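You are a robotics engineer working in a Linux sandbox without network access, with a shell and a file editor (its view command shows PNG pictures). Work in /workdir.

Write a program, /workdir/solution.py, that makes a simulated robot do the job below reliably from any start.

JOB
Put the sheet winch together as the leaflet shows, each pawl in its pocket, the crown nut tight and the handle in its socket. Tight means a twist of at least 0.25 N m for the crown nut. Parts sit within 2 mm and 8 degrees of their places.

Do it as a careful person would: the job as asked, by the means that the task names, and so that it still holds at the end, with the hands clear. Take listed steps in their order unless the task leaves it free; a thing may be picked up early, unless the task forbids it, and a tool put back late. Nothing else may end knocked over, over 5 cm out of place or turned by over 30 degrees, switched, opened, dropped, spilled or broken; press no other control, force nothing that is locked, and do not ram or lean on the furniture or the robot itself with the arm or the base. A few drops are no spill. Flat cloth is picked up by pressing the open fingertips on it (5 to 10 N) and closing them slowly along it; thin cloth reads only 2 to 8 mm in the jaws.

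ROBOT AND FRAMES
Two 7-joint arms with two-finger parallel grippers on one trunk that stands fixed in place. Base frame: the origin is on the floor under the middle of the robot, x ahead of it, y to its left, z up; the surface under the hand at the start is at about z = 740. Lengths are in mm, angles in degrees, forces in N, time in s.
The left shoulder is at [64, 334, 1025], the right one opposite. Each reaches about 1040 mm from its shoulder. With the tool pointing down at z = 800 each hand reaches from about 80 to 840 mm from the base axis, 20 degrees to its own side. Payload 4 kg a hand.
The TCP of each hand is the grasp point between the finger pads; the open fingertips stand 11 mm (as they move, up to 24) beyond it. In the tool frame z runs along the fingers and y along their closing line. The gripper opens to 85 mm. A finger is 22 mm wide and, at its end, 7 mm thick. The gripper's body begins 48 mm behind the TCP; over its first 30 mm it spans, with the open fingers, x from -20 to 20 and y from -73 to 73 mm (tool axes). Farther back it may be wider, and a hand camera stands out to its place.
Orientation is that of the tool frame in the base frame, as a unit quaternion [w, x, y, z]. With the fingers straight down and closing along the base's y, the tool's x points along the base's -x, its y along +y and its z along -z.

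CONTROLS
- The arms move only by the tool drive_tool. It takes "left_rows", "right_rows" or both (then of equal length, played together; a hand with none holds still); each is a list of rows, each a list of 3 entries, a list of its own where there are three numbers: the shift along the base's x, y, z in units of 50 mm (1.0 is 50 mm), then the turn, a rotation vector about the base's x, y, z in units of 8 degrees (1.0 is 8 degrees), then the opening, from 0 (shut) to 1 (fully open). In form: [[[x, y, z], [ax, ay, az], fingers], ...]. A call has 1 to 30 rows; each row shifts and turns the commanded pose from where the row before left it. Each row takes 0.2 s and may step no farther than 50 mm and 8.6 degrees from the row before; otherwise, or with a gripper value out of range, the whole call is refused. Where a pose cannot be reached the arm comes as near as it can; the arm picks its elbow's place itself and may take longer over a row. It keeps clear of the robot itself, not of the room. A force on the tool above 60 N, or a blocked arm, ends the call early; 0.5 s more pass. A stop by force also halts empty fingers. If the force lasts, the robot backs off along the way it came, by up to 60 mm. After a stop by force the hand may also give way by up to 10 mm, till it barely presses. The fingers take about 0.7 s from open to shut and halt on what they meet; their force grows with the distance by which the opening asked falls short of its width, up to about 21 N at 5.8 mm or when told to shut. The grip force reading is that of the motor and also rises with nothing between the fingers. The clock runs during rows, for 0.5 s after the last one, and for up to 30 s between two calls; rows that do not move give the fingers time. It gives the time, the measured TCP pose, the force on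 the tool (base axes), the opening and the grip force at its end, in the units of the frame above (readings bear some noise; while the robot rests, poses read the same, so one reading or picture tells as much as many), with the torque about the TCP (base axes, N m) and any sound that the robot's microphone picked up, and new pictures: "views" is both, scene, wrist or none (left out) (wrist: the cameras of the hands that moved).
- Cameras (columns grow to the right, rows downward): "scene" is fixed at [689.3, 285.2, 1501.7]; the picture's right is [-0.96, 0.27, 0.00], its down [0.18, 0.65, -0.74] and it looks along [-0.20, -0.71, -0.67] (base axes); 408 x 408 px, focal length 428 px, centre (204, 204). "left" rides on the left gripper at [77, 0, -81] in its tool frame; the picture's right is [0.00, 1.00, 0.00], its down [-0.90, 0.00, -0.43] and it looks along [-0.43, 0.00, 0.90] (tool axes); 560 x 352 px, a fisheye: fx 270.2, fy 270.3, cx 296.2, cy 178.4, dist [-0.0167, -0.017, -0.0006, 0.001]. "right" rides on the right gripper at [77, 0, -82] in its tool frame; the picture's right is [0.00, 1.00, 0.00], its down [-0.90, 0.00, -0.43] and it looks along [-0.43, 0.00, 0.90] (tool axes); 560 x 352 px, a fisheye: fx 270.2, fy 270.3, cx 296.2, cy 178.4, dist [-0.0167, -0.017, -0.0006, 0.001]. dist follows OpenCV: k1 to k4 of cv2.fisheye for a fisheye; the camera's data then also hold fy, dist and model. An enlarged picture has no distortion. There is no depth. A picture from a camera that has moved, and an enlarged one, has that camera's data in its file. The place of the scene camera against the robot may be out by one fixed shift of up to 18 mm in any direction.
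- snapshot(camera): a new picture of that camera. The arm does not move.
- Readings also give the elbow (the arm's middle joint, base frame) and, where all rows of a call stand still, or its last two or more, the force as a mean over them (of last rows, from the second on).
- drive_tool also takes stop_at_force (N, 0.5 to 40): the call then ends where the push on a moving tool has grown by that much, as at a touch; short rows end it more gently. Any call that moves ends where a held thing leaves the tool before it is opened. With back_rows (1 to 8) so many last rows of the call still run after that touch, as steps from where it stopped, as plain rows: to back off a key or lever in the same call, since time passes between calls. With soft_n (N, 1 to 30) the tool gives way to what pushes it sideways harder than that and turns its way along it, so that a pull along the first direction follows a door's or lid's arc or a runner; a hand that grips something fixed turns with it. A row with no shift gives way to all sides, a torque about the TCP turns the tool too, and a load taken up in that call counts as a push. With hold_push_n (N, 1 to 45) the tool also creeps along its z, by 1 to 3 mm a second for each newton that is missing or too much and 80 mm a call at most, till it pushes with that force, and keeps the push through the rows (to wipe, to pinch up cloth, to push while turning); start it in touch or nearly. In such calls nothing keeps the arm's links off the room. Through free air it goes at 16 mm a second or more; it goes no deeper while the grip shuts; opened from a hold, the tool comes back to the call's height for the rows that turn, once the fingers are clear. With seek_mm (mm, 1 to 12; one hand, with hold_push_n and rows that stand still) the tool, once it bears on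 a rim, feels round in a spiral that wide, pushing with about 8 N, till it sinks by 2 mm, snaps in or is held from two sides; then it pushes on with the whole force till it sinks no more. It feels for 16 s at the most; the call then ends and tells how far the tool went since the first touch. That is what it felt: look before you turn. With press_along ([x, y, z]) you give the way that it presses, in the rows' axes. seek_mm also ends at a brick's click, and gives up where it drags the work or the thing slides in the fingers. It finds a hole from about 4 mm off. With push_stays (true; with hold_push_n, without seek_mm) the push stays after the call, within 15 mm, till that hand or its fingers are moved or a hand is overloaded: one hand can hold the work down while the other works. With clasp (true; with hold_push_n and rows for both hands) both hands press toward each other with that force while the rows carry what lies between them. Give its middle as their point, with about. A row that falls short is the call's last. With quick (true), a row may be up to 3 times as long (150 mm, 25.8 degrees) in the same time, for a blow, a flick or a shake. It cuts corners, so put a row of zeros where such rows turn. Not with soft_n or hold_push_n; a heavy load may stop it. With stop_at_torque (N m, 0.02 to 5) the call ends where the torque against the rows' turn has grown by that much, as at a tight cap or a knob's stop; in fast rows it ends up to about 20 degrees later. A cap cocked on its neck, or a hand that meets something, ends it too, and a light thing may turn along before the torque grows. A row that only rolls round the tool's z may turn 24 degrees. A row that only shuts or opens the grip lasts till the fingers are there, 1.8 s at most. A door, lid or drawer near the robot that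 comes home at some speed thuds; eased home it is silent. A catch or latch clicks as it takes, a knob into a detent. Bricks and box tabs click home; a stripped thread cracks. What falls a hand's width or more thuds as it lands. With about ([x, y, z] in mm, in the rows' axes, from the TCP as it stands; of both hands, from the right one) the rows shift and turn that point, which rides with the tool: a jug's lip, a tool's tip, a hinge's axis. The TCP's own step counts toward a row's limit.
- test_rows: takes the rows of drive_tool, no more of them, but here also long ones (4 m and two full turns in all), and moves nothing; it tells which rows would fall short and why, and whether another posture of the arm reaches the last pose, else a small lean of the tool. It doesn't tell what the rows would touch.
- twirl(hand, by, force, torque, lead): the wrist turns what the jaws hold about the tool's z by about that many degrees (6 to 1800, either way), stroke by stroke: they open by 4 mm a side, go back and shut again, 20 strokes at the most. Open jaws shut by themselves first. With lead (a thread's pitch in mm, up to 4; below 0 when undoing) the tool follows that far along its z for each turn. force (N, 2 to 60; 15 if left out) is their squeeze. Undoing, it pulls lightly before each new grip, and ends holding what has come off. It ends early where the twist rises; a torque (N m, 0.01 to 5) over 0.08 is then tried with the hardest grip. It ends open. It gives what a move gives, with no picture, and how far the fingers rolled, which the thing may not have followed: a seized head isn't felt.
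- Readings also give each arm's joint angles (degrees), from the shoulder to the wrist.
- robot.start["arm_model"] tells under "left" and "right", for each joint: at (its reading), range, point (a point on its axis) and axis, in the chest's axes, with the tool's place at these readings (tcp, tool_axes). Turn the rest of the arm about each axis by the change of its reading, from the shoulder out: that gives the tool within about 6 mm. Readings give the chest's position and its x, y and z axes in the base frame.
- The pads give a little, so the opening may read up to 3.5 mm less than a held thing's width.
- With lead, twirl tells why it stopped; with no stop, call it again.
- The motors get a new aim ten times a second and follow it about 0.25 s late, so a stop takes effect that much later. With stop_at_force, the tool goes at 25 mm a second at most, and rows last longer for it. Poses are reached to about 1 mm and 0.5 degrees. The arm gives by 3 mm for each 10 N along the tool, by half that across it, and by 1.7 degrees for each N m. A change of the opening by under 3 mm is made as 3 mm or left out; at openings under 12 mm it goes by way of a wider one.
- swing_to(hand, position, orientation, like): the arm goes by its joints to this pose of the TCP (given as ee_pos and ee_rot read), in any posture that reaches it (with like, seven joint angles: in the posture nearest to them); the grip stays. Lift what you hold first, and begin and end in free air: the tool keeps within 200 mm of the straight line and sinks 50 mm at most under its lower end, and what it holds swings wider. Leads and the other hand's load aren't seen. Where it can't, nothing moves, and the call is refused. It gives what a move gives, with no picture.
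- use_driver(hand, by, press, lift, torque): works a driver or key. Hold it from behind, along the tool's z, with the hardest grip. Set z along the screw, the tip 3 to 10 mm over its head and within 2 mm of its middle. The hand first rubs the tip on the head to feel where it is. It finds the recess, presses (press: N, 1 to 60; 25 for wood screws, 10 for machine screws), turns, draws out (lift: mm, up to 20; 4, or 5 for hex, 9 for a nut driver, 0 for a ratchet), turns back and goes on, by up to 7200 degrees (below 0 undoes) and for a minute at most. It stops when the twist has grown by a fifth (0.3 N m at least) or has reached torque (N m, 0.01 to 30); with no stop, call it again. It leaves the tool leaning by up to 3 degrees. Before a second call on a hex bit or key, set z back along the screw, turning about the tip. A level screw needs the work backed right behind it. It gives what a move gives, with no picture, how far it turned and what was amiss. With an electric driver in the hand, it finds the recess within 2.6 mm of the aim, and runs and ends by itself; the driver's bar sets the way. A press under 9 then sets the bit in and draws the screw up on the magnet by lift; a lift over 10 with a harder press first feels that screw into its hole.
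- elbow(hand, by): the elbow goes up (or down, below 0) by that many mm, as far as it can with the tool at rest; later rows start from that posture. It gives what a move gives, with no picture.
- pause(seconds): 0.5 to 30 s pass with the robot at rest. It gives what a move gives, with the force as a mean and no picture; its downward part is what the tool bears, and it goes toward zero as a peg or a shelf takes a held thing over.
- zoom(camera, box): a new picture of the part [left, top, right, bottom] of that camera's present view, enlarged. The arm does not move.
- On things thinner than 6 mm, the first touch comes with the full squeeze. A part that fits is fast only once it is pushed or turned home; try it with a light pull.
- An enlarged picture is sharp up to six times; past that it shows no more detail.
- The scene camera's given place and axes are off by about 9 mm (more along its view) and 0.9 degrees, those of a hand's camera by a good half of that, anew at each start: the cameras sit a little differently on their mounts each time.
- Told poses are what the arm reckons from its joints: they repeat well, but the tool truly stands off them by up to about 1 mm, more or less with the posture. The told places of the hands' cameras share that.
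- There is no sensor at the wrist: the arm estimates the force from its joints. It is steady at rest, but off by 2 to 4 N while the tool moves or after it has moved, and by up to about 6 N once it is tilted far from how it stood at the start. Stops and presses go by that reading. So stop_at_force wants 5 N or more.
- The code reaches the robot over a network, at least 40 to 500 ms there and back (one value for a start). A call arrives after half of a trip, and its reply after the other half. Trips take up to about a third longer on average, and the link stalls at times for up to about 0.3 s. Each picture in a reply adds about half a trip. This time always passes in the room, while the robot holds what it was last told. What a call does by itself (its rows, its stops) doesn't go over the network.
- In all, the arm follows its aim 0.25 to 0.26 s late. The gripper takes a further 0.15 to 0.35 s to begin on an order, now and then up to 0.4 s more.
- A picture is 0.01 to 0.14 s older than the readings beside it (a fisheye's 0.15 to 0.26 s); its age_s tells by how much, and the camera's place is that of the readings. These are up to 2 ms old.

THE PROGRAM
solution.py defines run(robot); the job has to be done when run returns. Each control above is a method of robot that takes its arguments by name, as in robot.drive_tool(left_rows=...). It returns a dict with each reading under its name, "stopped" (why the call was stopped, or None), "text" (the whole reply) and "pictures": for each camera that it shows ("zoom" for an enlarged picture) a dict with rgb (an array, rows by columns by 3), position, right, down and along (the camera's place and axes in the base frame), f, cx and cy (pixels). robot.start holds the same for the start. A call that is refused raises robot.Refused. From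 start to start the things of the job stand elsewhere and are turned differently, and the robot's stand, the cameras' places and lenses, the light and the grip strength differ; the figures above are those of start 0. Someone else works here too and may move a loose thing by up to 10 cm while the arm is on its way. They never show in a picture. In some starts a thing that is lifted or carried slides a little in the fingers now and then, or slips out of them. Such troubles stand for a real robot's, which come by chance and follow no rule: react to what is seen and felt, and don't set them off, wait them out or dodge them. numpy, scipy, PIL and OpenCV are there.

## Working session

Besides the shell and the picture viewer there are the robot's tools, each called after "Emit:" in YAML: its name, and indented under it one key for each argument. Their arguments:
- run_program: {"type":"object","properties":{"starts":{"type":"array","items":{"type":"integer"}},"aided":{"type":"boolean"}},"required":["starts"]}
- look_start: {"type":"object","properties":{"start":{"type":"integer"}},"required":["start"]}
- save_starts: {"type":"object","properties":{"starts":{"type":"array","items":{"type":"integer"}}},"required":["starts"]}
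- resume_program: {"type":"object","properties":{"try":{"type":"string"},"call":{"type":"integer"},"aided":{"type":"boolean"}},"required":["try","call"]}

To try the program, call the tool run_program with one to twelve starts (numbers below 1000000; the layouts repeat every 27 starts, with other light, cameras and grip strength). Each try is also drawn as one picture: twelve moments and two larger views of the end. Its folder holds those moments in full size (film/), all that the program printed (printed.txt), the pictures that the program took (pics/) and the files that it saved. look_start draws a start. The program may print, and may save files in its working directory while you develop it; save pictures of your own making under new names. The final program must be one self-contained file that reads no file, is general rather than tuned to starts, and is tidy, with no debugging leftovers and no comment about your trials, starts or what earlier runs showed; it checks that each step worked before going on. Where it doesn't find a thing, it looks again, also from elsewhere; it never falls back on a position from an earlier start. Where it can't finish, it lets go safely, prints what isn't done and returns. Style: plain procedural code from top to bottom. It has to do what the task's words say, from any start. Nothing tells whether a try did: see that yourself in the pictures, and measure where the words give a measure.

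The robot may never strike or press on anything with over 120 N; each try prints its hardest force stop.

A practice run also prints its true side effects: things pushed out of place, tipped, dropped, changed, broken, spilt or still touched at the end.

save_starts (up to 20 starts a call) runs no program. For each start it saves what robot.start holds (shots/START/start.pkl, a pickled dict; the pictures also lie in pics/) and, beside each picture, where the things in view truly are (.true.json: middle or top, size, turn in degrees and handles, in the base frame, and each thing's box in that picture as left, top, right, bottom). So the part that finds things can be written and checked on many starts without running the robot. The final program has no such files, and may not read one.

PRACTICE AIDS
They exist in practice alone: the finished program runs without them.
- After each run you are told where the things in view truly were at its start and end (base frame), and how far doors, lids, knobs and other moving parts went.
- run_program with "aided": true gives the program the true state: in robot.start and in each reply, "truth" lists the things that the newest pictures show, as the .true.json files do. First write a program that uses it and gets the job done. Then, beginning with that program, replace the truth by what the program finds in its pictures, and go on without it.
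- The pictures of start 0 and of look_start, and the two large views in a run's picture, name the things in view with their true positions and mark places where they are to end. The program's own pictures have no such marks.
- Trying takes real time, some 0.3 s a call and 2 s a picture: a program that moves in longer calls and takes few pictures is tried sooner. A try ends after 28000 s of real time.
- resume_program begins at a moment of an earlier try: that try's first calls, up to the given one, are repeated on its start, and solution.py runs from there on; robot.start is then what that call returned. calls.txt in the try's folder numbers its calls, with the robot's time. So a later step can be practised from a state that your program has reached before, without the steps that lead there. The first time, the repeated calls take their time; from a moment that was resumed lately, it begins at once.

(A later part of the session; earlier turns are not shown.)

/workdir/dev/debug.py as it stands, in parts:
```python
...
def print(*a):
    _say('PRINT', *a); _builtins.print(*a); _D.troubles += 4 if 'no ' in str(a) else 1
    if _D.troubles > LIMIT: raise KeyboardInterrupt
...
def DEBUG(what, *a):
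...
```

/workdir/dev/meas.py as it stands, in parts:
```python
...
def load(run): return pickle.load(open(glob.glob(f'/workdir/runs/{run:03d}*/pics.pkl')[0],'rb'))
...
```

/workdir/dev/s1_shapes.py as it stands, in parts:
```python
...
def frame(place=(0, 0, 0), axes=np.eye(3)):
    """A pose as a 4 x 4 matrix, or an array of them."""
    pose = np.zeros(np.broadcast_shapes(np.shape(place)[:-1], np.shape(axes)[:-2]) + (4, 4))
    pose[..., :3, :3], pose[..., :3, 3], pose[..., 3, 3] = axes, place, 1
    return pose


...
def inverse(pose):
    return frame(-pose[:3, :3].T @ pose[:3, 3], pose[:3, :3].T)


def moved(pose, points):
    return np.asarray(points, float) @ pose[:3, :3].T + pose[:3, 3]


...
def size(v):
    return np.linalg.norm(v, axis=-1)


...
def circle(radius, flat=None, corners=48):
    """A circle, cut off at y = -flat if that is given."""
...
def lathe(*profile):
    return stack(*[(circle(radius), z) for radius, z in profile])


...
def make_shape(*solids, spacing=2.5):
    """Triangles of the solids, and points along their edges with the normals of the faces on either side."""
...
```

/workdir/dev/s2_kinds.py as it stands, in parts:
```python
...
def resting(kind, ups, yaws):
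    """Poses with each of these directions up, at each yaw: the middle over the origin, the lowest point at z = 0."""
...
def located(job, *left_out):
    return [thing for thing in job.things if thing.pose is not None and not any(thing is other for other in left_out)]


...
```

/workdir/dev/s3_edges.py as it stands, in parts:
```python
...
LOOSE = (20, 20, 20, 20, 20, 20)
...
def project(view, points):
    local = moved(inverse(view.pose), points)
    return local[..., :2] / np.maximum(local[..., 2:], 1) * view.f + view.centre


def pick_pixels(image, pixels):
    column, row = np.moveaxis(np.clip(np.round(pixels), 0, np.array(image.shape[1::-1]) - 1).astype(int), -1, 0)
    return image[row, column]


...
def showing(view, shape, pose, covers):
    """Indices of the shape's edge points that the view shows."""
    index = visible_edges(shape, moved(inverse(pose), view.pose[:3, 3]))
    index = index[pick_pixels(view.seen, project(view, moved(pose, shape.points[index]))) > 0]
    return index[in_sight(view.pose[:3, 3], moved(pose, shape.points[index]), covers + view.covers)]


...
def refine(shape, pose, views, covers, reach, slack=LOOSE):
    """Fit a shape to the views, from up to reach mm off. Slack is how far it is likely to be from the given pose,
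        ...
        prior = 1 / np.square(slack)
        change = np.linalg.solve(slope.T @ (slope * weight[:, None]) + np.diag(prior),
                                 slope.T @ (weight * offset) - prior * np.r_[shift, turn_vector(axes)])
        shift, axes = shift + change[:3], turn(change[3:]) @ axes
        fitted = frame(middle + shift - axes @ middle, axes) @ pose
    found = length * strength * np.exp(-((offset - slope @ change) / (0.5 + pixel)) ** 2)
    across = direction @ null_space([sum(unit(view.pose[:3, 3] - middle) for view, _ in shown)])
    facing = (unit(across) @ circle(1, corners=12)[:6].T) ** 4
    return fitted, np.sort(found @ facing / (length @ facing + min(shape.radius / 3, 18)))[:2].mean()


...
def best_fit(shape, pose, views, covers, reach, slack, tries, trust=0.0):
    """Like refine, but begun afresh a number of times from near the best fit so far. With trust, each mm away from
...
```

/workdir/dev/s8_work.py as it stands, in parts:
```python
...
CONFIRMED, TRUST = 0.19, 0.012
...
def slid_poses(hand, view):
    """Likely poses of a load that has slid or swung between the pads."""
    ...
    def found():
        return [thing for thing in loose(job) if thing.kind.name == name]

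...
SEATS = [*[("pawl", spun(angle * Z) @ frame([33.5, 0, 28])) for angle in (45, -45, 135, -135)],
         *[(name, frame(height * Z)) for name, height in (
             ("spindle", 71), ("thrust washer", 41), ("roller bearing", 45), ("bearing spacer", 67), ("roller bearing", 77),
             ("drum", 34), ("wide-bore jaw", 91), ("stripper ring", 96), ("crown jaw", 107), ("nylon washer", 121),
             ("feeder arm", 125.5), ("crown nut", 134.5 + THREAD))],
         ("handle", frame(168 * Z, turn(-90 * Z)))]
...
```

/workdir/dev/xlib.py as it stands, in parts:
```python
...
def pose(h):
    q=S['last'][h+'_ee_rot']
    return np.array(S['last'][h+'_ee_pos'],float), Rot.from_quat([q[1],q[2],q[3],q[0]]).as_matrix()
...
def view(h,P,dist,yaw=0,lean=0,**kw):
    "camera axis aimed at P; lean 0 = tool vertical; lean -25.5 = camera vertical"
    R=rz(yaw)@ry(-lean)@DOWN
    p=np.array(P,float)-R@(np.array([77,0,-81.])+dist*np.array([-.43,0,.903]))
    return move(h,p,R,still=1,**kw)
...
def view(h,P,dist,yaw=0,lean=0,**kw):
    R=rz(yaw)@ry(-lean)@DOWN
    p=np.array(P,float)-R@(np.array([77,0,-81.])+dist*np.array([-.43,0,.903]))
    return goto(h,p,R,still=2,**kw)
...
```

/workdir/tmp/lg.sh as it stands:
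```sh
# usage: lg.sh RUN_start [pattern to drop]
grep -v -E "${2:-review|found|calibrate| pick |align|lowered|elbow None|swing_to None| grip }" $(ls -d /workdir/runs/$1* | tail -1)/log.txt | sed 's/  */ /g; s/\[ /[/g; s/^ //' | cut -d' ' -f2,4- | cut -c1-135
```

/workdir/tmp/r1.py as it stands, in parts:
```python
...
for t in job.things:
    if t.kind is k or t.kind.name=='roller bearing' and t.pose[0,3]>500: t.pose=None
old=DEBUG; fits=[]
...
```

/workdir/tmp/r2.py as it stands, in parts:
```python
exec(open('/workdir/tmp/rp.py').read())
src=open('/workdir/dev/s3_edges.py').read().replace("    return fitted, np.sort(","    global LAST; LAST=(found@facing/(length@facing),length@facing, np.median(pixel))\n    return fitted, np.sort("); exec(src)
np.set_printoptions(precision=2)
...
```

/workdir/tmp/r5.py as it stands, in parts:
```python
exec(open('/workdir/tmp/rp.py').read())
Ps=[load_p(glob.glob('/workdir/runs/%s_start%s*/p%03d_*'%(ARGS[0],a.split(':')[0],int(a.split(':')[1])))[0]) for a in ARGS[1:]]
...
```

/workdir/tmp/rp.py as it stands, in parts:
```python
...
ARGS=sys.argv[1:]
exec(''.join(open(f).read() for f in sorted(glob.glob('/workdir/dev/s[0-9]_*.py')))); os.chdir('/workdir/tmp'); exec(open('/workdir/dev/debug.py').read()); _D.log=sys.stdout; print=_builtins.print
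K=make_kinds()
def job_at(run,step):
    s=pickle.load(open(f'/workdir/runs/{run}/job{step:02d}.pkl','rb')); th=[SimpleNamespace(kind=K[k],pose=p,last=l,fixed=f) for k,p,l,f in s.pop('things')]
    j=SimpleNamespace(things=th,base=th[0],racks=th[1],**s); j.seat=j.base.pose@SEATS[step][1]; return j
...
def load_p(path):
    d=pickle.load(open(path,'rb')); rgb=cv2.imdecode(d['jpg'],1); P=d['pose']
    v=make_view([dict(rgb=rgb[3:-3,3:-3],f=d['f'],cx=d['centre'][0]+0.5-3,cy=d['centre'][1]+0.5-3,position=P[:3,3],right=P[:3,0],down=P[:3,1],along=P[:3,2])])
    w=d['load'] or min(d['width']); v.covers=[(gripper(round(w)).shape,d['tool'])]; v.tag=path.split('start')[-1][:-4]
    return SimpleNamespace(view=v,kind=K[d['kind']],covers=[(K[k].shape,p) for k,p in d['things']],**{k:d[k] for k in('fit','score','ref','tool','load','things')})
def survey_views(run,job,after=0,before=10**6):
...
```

View /workdir/tmp/m.png

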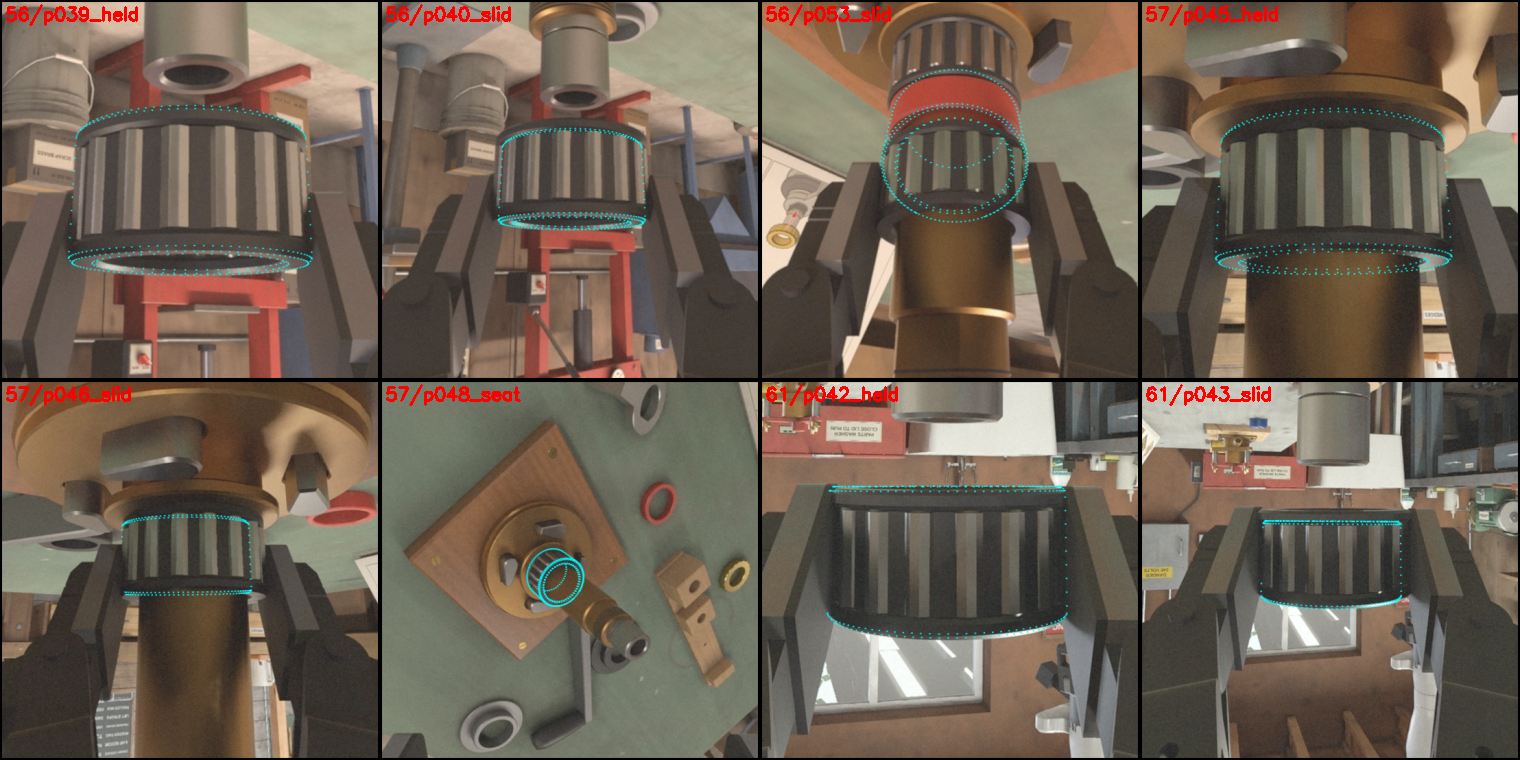

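```bash
cd /workdir && cat > tmp/b1.py <<'E'
"seat check: true vs empty seat, for score variants"
exec(open('/workdir/tmp/rp.py').read()); DEBUG=lambda *a:None
src=open('/workdir/dev/s3_edges.py').read().replace("    return fitted, np.sort(","    global LAST; LAST=np.sort(found@facing/(length@facing+min(shape.radius/3,18))),found.sum()/(length.sum()+shape.radius)\n    return fitted, np.sort("); exec(src)
B2=make_shape(lathe((16.6, 0), (19.9, 0), (20.5, 0.7),(20.5,3),(19.7,3),(19.7,19),(20.5,19), (20.5, 21.3), (19.9, 22), (16.6, 22), (16.1, 21.4),(16.1, 0.6), (16.6, 0)))
def sc(sh,seat,views,covers):
    p,s=best_fit(sh,seat,views,covers,1+sh.radius/30,(0.5,0.5,1.5,2,2,2),6,TRUST); 
    if not refine(sh,p,views,covers,.5,[.1]*6)[1]: return 0,0
    return s,LAST[1]
R={}
for run in sorted(glob.glob('/workdir/runs/'+ARGS[0])):
    job=job_at(run.split('/')[-1],0)
    for f in sorted(glob.glob(run+'/p*_seat.pkl')):
        P=load_p(f); n=min(range(17),key=lambda n:size((job.base.pose@SEATS[n][1]-P.ref)[:3,3])+99*(SEATS[n][0]!=P.kind.name))
        cov=[(K[k].shape,p) for k,p in P.things if not np.allclose(p,P.ref)]
        for m,c,key in ((n,cov,0),(n+1,cov+[(P.kind.shape,P.ref)],1)):
            if m<17:
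                name=SEATS[m][0]; seat=P.ref if m==n else job.base.pose@SEATS[m][1]
                R.setdefault(name,[[],[]])[key].append(sc(K[name].shape,seat,[P.view],c))
                if name=='roller bearing': R.setdefault('B2',[[],[]])[key].append(sc(B2,seat,[P.view],c))
for n,(a,b) in R.items():
    a,b=(100*np.array(a)).astype(int),(100*np.array(b)).astype(int)
    print(n[:8],len(a),'worst2',np.sort(a[:,0])[:5],np.sort(b[:,0])[-3:],'mean',np.sort(a[:,1])[:5],np.sort(b[:,1])[-3:])
E
cat > tmp/b2.py <<'E'
"held: true vs ghost"
exec(open('/workdir/tmp/rp.py').read()); DEBUG=lambda *a:None
src=open('/workdir/dev/s3_edges.py').read().replace("    return fitted, np.sort(","    if MEAN: w=abs(moved(inverse(P.tool),points)[:,1])<P.load/2-1.5 if shape.radius<35 else np.ones(len(points)); return fitted,found@w/(length@w+shape.radius)\n    return fitted, np.sort("); exec(src)
B2=make_shape(lathe((16.6, 0), (19.9, 0), (20.5, 0.7),(20.5,3),(19.7,3),(19.7,19),(20.5,19), (20.5, 21.3), (19.9, 22), (16.6, 22), (16.1, 21.4),(16.1, 0.6), (16.6, 0)))
R={}
for f in sorted(glob.glob('/workdir/runs/'+ARGS[0]+'/p*_slid.pkl')):
    P=load_p(f)
    for name,sh in [(P.kind.name,P.kind.shape)]+[('B2',B2)]*(P.kind.name=='roller bearing'):
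        h=SimpleNamespace(load=SimpleNamespace(kind=SimpleNamespace(shape=sh)),tool=P.tool,hold=inverse(P.tool)@P.ref,grip_width=P.load); G=slid_poses(h,P.view); o=[]
        for MEAN in (0,1):
            p,s=best_fit(sh,P.ref,[P.view],P.covers,3,(1.5,1.5,1.5,2,2,2),5,TRUST)
            g=max([b for a,b in (best_fit(sh,q,[P.view],P.covers,2,LOOSE,1) for q in G) if size(moved(a,sh.middle)-moved(p,sh.middle))>5],default=0); o.append('%d/%d'%(100*s,100*g))
        R.setdefault(name,[]).append(','.join(o))
for n,v in R.items(): print(n[:8],*v)
E
export OMP_NUM_THREADS=1; (timeout 575 python tmp/b1.py '021*' > tmp/o1 2>&1 &  timeout 575 python tmp/b2.py '021*' > tmp/o2 2>&1; wait); cat tmp/o1 tmp/o2
```

```text
pawl 41 worst2 [0 0 0 0 0] [ 4  5 29] mean [0 0 0 0 0] [14 29 36]
spindle 5 worst2 [42 44 56 60 70] [ 1 15 16] mean [49 49 57 60 69] [ 8 20 31]
thrust w 5 worst2 [37 40 49 52 54] [ 7  7 12] mean [43 44 52 52 60] [ 6  7 14]
roller b 14 worst2 [20 21 22 22 23] [ 6 14 21] mean [28 28 29 29 30] [15 23 30]
B2 14 worst2 [18 19 20 21 21] [ 7 14 21] mean [25 27 27 27 29] [17 23 30]
bearing  5 worst2 [29 51 58 61 68] [ 6  8 10] mean [36 56 58 62 73] [10 15 16]
drum 4 worst2 [46 47 55 56] [2 3 9] mean [51 52 57 59] [ 5  7 11]
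wide-bor 4 worst2 [46 52 60 73] [ 4  4 15] mean [55 59 66 74] [ 9 10 19]
stripper 4 worst2 [66 67 70 78] [12 16 17] mean [70 70 72 79] [13 17 23]
crown ja 4 worst2 [39 45 52 60] [18 19 26] mean [50 53 57 67] [21 22 29]
nylon wa 4 worst2 [69 70 71 74] [33 37 50] mean [70 72 72 76] [36 46 52]
feeder a 4 worst2 [45 65 66 76] [16 38 39] mean [50 66 67 76] [17 47 48]
crown nu 8 worst2 [54 57 58 61 64] [25 27 38] mean [54 59 60 62 65] [30 31 39]
handle 4 worst2 [34 38 39 49] [ 0  3 14] mean [51 54 58 63] [ 7  7 14]
pawl 55/39,80/64 35/38,51/46 38/36,48/49 33/25,45/57 35/29,47/46 40/32,71/51 36/29,49/28 38/31,43/32 35/31,45/48 41/0,62/0 35/37,64/54 29/46,51/56 36/32,60/50 60/44,80/65 35/30,55/43
thrust w 27/28,54/44 29/14,47/42 29/14,55/41 21/5,34/25 25/24,65/58 30/11,51/44 30/24,64/53 30/4,46/32
roller b 34/47,51/53 31/37,32/36 26/24,30/26 37/27,61/47 18/23,16/33 28/44,61/58 4/30,5/37 22/38,24/44 20/30,62/49 20/46,68/60 20/36,18/30 38/38,54/52 35/35,41/35 40/41,58/52 34/32,39/39 41/37,56/53 35/39,40/42
B2 38/16,48/20 32/27,37/30 27/27,30/27 32/19,53/22 21/8,23/32 36/24,54/42 7/31,7/37 14/38,30/44 19/17,51/47 24/31,56/43 24/10,25/28 43/33,49/33 36/35,39/34 37/34,53/43 33/25,36/33 42/28,53/32 37/39,42/41
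bearing  35/0,37/0 37/29,46/37
drum 31/4,35/9 36/24,45/26 40/18,49/24
handle 33/5,48/31 39/26,48/26 24/0,47/0 36/0,51/0 35/0,39/0 37/25,44/38 35/32,47/47 24/7,49/20 34/6,51/19 34/0,57/0
spindle 26/20,30/25 35/16,38/19 40/30,42/32 55/42,56/44
feeder a 31/0,39/0
wide-bor 36/19,38/24
crown ja 32/16,35/20 50/47,52/48
```

```bash
cd /workdir; grep -c -E 'first touch' runs/01[89]*/log.txt runs/02*/log.txt | grep -v ':0' | tr '\n' ' '; echo; sed 's/  */ /g' runs/021_start57/log.txt | grep -E 'found roller|review roller|NO PLAN roller|plan roller' | tail -n 12 | cut -c1-150; sh tmp/lg.sh 021_start65 'align|elbow None|swing_to None|calibrate|lowered|review|held|slid|seat' | awk '/STEP 1/,/STEP 4/' | grep -v 'NO PLAN' | cut -c1-150 | head -60
```

```text
runs/019_start31/log.txt:1 runs/019_start36/log.txt:2 runs/021_start57/log.txt:2 
 433 c149 t338 review roller bearing [494.2 28.7 749.8] up [ 0. -0. 1.] 0.41 0
 890 c311 t720 review roller bearing [494.7 29.1 749.5] up [0. 0. 1.] 0.46 0
 890 c311 t720 review roller bearing [ 541.1 -166.5 749.8] up [ 0. -0. 1.] 0.4 0
1073 c366 t876 plan roller bearing right cost 4.06 w 41.0 lean 45 44 hold [ 7. 0. 19.6] at [ 533.6 -161.6 768.6] to [ 650.5 -129.4 784. ] [-0. -0. 1.]
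1178 c413 t987 review roller bearing [494.2 28.9 750. ] up [ 0. -0. 1.] 0.43 0
1181 c413 t987 plan roller bearing right cost 3.63 w 41.0 lean 45 45 hold [ 7. 0. 18.1] at [489.3 35. 767.7] to [ 650.5 -129.4 787. ] [-0. -0. 1.]
1297 c454 t1090 review roller bearing [ 651.1 -141.6 933.3] up [ 1. -0. -0.1] 0.03 0
2209 c865 t1908 found roller bearing [452.3 420.5 787.5] up [ 0.9 -0.5 0.2] 0.24 1
2210 c865 t1908 plan roller bearing right cost 3.84 w 41.0 lean 43 44 hold [ 4. 0. 18.1] at [438.4 415.5 798.6] to [ 650.5 -129.4 819. ] [0. 0. 1.]
2265 c884 t1979 found roller bearing [415.7 127.5 693.4] up [-0.5 -0.9 -0. ] 0.3 2
2265 c884 t1979 NO PLAN roller bearing True
2266 c884 t1979 NO PLAN roller bearing False
c124 STEP 1 pawl 417
c124 plan pawl right cost 9.31 w 23.0 lean 21 21 hold [-9. 0. 26.2] at [549.1 -111.8 775.7] to [673. -154.7 768.6] [0. 0. 1.]
c127 v012 pick pawl 0.53 [1. -0.8 -0.1] [0.1 -0.2 -0.6]
c129 grip 22.8 23.0 [0.7 0. 0.9]
c133 PRINT Trying again: the pawl slipped out of the fingers
c142 found pawl [532.6 -80.6 747.4] up [0.8 -0.5 0.1] 0.45 0
c151 found spindle [769.6 -281.4 797. ] up [0. 0. 1.] 0.49 0
c151 plan pawl right cost 4.46 w 23.0 lean 0 0 hold [4. 0. 24.2] at [526.1 58.4 772.2] to [673. -154.7 768.6] [0. 0. 1.]
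c155 v013 pick pawl 0.53 [-0.1 -0.6 0. ] [0.1 0.1 0.5]
c157 grip 22.8 23.0 [-0.6 0.5 0.1]
c175 STEP 2 pawl 417
c175 ASIDE pawl right cost 18.91 w 21.61 lean 6 45 hold [4.1 0.2 22.2] at [526. -80.6 769. ] to [543.1 22.9 743.8] [0.4 -0.2 0.9]
c178 v017 pick pawl 0.52 [-0.6 0.6 -0.4] [-0.4 -0.2 0.5]
c180 grip 0.0 21.61 [2. 1.1 6.2]
c182 PRINT Trying again: the pawl was not gripped
c191 ASIDE pawl right cost 13.92 w 21.61 lean 0 0 hold [-3.6 0.2 19.8] at [657. -224. 767.8] to [545.2 19.9 740.6] [-0. 0. 1.]
c194 v018 pick pawl 0.53 [0.4 0.9 0. ] [-0.1 0.1 0.8]
c196 grip 21.2 21.61 [0.2 0.3 0.4]
c217 found pawl [546.2 18.7 748. ] up [0. 0. 1.] 0.43 0
c217 found pawl [537.3 -75.6 745.5] up [1. -0.2 0. ] 0.4 0
c229 plan pawl right cost 4.88 w 23.0 lean 0 0 hold [4. 0. 24.2] at [542.9 16.4 772.2] to [625.8 -107.1 768.6] [-0. -0. 1.]
c232 v020 pick pawl 0.66 [-0.7 -0.4 -0.1] [-0. -0.1 0.7]
c234 grip 22.8 23.0 [-0.2 0.5 0.8]
c252 STEP 3 pawl 449
c252 ASIDE stripper ring right cost 9.23 w 59.6 lean 0 0 hold [0. 0. 17.5] at [480.2 -79.7 763. ] to [545.2 94.5 740.6] [0. 0. 1.]
c255 v024 pick stripper ring 0.76 [0.3 -0.3 -0.1] [-0.1 0.2 -0.4]
c257 grip 58.8 59.6 [0.6 0.3 0.2]
c289 ASIDE pawl left cost 20.7 w 21.61 lean 2 58 hold [-4. -0.2 23. ] at [540.3 -75.8 768.1] to [517.6 16.7 744.5] [0.5 0.2 0.9]
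c294 v026 pick pawl 0.52 [0.6 0.6 -0. ] [-0.2 0.1 -2.6]
c296 grip 0.0 21.61 [0.6 -2.1 7.9]
c298 PRINT Trying again: the pawl was not gripped
c309 found pawl [539.8 -69.1 745.6] up [1. -0.2 -0. ] 0.41 0
c309 ASIDE pawl right cost 14.88 w 23.15 lean 1 61 hold [-7. -0.2 21.6] at [546.9 -69.3 767.2] to [542.3 221.5 743.8] [0.4 -0.2 0.9]
c313 v027 pick pawl 0.3 [0.7 -2.6 -0.2] [-0. -0.1 -3.1]
c315 grip 0.0 23.15 [1.8 1.3 7.9]
c317 PRINT Trying again: the pawl was not gripped
c383 found pawl [541.8 -54.8 743.4] up [1. -0.2 0. ] 0.53 0
c383 ASIDE pawl left cost 16.96 w 23.15 lean 2 61 hold [-7. -0.2 22.9] at [535.3 -55.1 766.5] to [542.2 217.6 743.8] [0.4 -0.2 0.9]
c386 v028 pick pawl 0.56 [0.8 0.3 0. ] [-0.1 0.1 0.7]
c388 grip 22.8 23.15 [0.7 0.1 0.4]
c389 PRINT Trying again: the pawl slipped out of the fingers
c403 found pawl [540.9 -56. 744.2] up [0.9 -0.4 0.1] 0.36 0
c403 ASIDE pawl left cost 24.31 w 15.0 lean 51 29 hold [-8.6 0. 24.2] at [533.2 -67.3 766. ] to [524.8 199.9 751. ] [-0.1 -0.9 0.5]
c409 v029 pick pawl 0.39 [1.1 0.9 -0.4] [-0.4 -0.4 0.3]
c411 grip 15.2 15.0 [-0.1 -0.7 -0.1]
c429 found pawl [503.8 195.3 745.4] up [1. -0.2 -0. ] 0.36 0
c441 ASIDE pawl left cost 14.59 w 23.15 lean 1 61 hold [-7. -0.2 21.6] at [509.3 197.5 767.1] to [516.4 -7.3 743.8] [0.4 -0.2 0.9]
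c446 v031 pick pawl 0.62 [-0.3 2.8 0. ] [0.1 -0.1 0.8]
c448 grip 22.8 23.15 [-0.5 0.6 0.1]
c470 found pawl [515.2 -9.5 748. ] up [0. 0. 1.] 0.52 0
c481 plan pawl right cost 4.82 w 23.0 lean 0 0 hold [4. 0. 24.2] at [513.1 -12.4 772.4] to [625.6 -154.5 768.6] [-0. 0. 1.]
c486 v033 pick pawl 0.58 [0.2 0. 0. ] [0. 0. 0.1]
c488 grip 22.8 23.0 [-0.3 0.2 0.9]
c507 STEP 4 spindle 449
c618 STEP 10 wide-bore jaw 449
c618 plan wide-bore jaw right cost 2.78 w 52.0 lean 0 0 hold [0. 0. 18.8] at [526.6 -544.1 767.5] to [649.4 -130.9 839.6] [-0. 0. 1.]
c622 v063 pick wide-bore jaw 0.78 [0.9 -0.5 -0.1] [-0.3 0. 0.2]
c624 grip 50.8 52.0 [0. 0.4 0. ]
c634 STEP 11 stripper ring 449
c634 plan stripper ring right cost 3.86 w 59.6 lean 0 0 hold [0. 0. 16.2] at [545.6 93.6 761.7] to [649.4 -130.9 844.6] [-0. 0. 1.]
```

```bash
cd /workdir && export OMP_NUM_THREADS=1; rm -f tmp/m.png; sed -n 443,470p runs/021_start57/calls.txt | grep zoom | tr '\n' ' '; cat > tmp/r8.py <<'E'
exec(open('/workdir/tmp/rp.py').read())
Ps=[load_p(glob.glob('/workdir/runs/021_start65/p%03d_*'%n)[0]) for n in (17,26,27,28,29,31)]; ims=[]
def crop(v,c,r,sh=None,p=None):
    u=project(v,c); s=150/(r*v.f/size(c-v.pose[:3,3])); M=np.c_[s*np.eye(2),150-s*u]; im=cv2.warpAffine(v.rgb[...,::-1].copy(),M,(300,300),flags=cv2.INTER_CUBIC)
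    if sh:
        for q in project(v,moved(p,sh.points[showing(v,sh,p,[])])): cv2.circle(im,tuple(int(x) for x in M@np.r_[q,1]),1,(255,255,0),-1)
    return im
for P in Ps: ims.append(crop(P.view,moved(P.fit,P.kind.shape.middle),25,P.kind.shape,P.fit))
run='021_start57'; job=job_at(run,6); V=survey_views(run,job,455); c=np.array([674,-258,761.])
V=[v for v in V if pick_pixels(v.seen,project(v,c))]; print(len(V))
ims+=[crop(v,c,70) for v in V[:4]]
while len(ims)<10: ims.append(0*ims[0])
cv2.imwrite('m.png',np.vstack([np.hstack(ims[:5]),np.hstack(ims[5:])]))
E
python tmp/r8.py
```

```text
448 1082.2 s zoom 451 1086.8 s zoom 454 1091.0 s zoom 457 1102.6 s zoom 458 1103.4 s zoom 459 1104.0 s zoom 460 1104.7 s zoom 461 1105.5 s zoom 462 1106.2 s zoom 465 1110.7 s zoom 466 1111.4 s zoom 467 1112.1 s zoom 468 1112.7 s zoom 469 1113.4 s zoom 470 1114.0 s zoom 6
```

View /workdir/tmp/m.png

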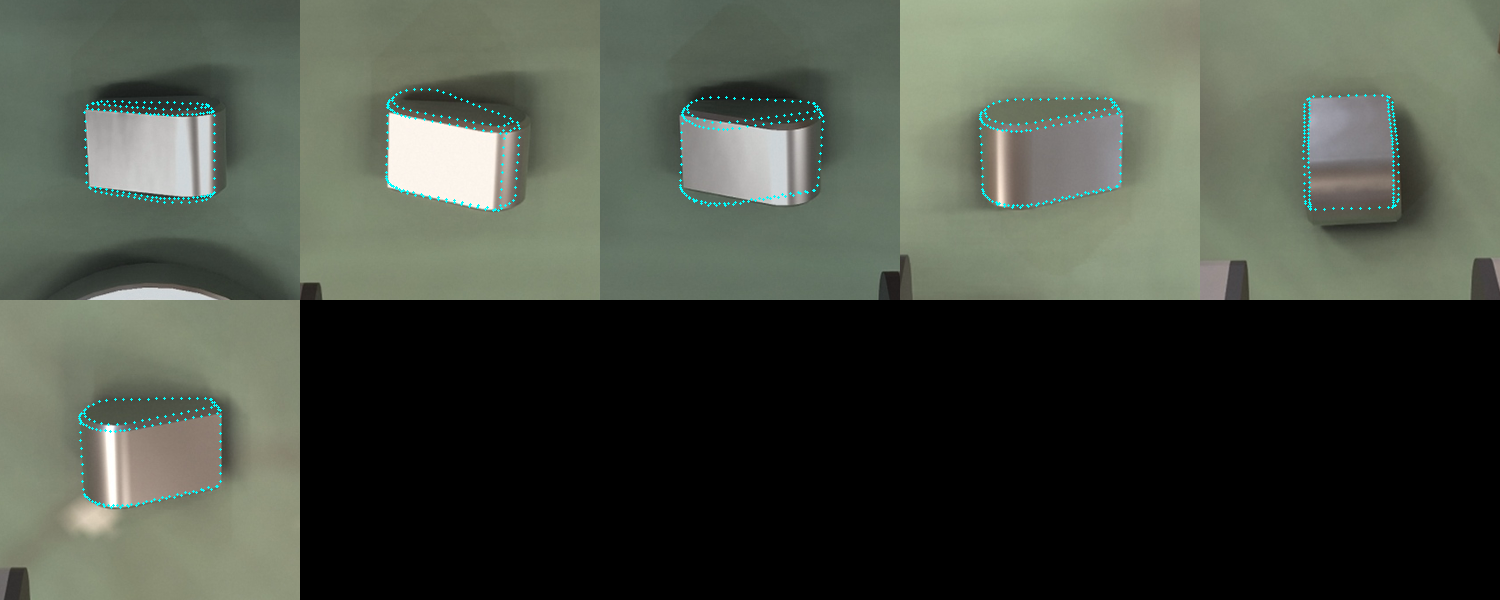

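```bash
cd /workdir && export OMP_NUM_THREADS=1; sed -i "s|exec(''.join(open(f).read() for f in sorted(glob.glob('/workdir/dev/s\[0-9\]_\*.py'))));|exec(''.join(open(f).read() for f in sorted(glob.glob('/workdir/dev/s[0-9]_*.py'))).replace('if len(pictures) == 1: ',''));|" tmp/rp.py; cat >> tmp/rp.py <<'E'
def crop(v,c,r,sh=None,p=None,S=300):
    u=project(v,c); s=S/2/(r*v.f/size(c-v.pose[:3,3])); M=np.c_[s*np.eye(2),S/2-s*u]; im=cv2.warpAffine((255*(v.rgb[...,::-1]/255)**.7).astype(np.uint8),M,(S,S),flags=cv2.INTER_CUBIC)
    if sh:
        for q in project(v,moved(p,sh.points[showing(v,sh,p,[])])): cv2.circle(im,tuple(int(x) for x in M@np.r_[q,1]),0,(255,255,0),-1)
    return im
def tile(ims,c):
    while len(ims)%c: ims.append(0*ims[0])
    cv2.imwrite('/workdir/tmp/m.png',np.vstack([np.hstack(ims[i:i+c]) for i in range(0,len(ims),c)]))
E
cat > tmp/b3.py <<'E'
exec(open('/workdir/tmp/rp.py').read()); DEBUG=lambda *a:None
def B(bore,ch,groove,ich=None):
    ich=ch if ich is None else ich; P=[(bore,ich),(bore+ich,0),(20.5-ch,0),(20.5,ch)]+[(20.5,3),(groove,3)]*bool(groove); P=P+[(r,22-z) for r,z in P[::-1]]+P[:1]
    return make_shape(lathe(*[p for i,p in enumerate(P) if i==0 or p!=P[i-1]]))
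M=dict(old=K['roller bearing'].shape,B2=B(16.1,.6,19.7),plain=B(16.1,0,0),pg=B(16.1,0,19.7),pg2=B(16.1,0,19),pgi=B(16.1,0,19.7,.6),pg157=B(15.7,0,19.7))
F=[load_p(f) for f in sorted(glob.glob('/workdir/runs/021*/p*.pkl')) if pickle.load(open(f,'rb'))['kind']=='roller bearing' and 'slid' not in f and 'post' not in f]
run='021_start57'; job=job_at(run,6); V=survey_views(run,job,455); c=np.array([674,-258,760.5]); V=[v for v in V if pick_pixels(v.seen,project(v,c))]
k=K['roller bearing']; cov=[(t.kind.shape,t.pose) for t in located(job) if t.kind is not k]
p0,s0=max((best_fit(k.shape,frame(c*[1,1,0]+740*Z)@a,V,cov,4,LOOSE,1) for a in resting(k,[X],np.arange(0,180,20))),key=lambda f:f[1])
for n,sh in M.items():
    R={}
    for P in F:
        cv=[(K[a].shape,p) for a,p in P.things if not(a==k.name and size(p[:3,3]-P.ref[:3,3])<24)]
        R.setdefault(P.view.tag[-4:],[]).append(int(100*best_fit(sh,P.ref,[P.view],cv,2,(1,1,1,2,2,2),4,TRUST)[1]))
    print(n,*['%s %s m%d'%(t,sorted(v)[:7],np.median(v)) for t,v in R.items()],'side',int(100*best_fit(sh,p0,V,cov,2,LOOSE,3)[1]))
P=[P for P in F if 'pick' in P.view.tag][0]
tile([crop(v,c,45,k.shape,p0) for v in V[:4]]+[crop(P.view,moved(P.fit,k.shape.middle),26,M['B2'],P.fit)],5)
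E
rm -f tmp/m.png; timeout 570 python tmp/b3.py
```

```text
old pick [0, 0, 30, 38, 38, 47, 49] m49 held [6, 18, 19, 21, 23, 25, 29] m36 seat [20, 21, 22, 23, 23, 23, 28] m32 side 28
B2 pick [0, 0, 32, 36, 37, 40, 42] m42 held [10, 12, 17, 28, 30, 30, 34] m39 seat [18, 19, 20, 21, 21, 25, 30] m32 side 25
plain pick [0, 0, 35, 41, 42, 50, 54] m54 held [6, 16, 17, 24, 26, 28, 28] m36 seat [17, 19, 20, 23, 24, 30, 31] m34 side 29
pg pick [0, 0, 33, 36, 37, 37, 41] m41 held [7, 14, 18, 29, 30, 31, 33] m40 seat [16, 17, 17, 18, 20, 30, 31] m33 side 25
pg2 pick [0, 0, 30, 34, 38, 39, 41] m41 held [8, 19, 19, 25, 27, 31, 33] m40 seat [15, 16, 17, 17, 20, 30, 30] m32 side 25
pgi pick [0, 0, 32, 35, 35, 38, 39] m39 held [7, 14, 19, 28, 29, 30, 33] m39 seat [16, 16, 18, 19, 19, 28, 30] m32 side 24
pg157 pick [0, 0, 35, 37, 37, 38, 39] m40 held [7, 14, 19, 29, 30, 30, 33] m40 seat [15, 16, 18, 19, 19, 29, 32] m33 side 25
```

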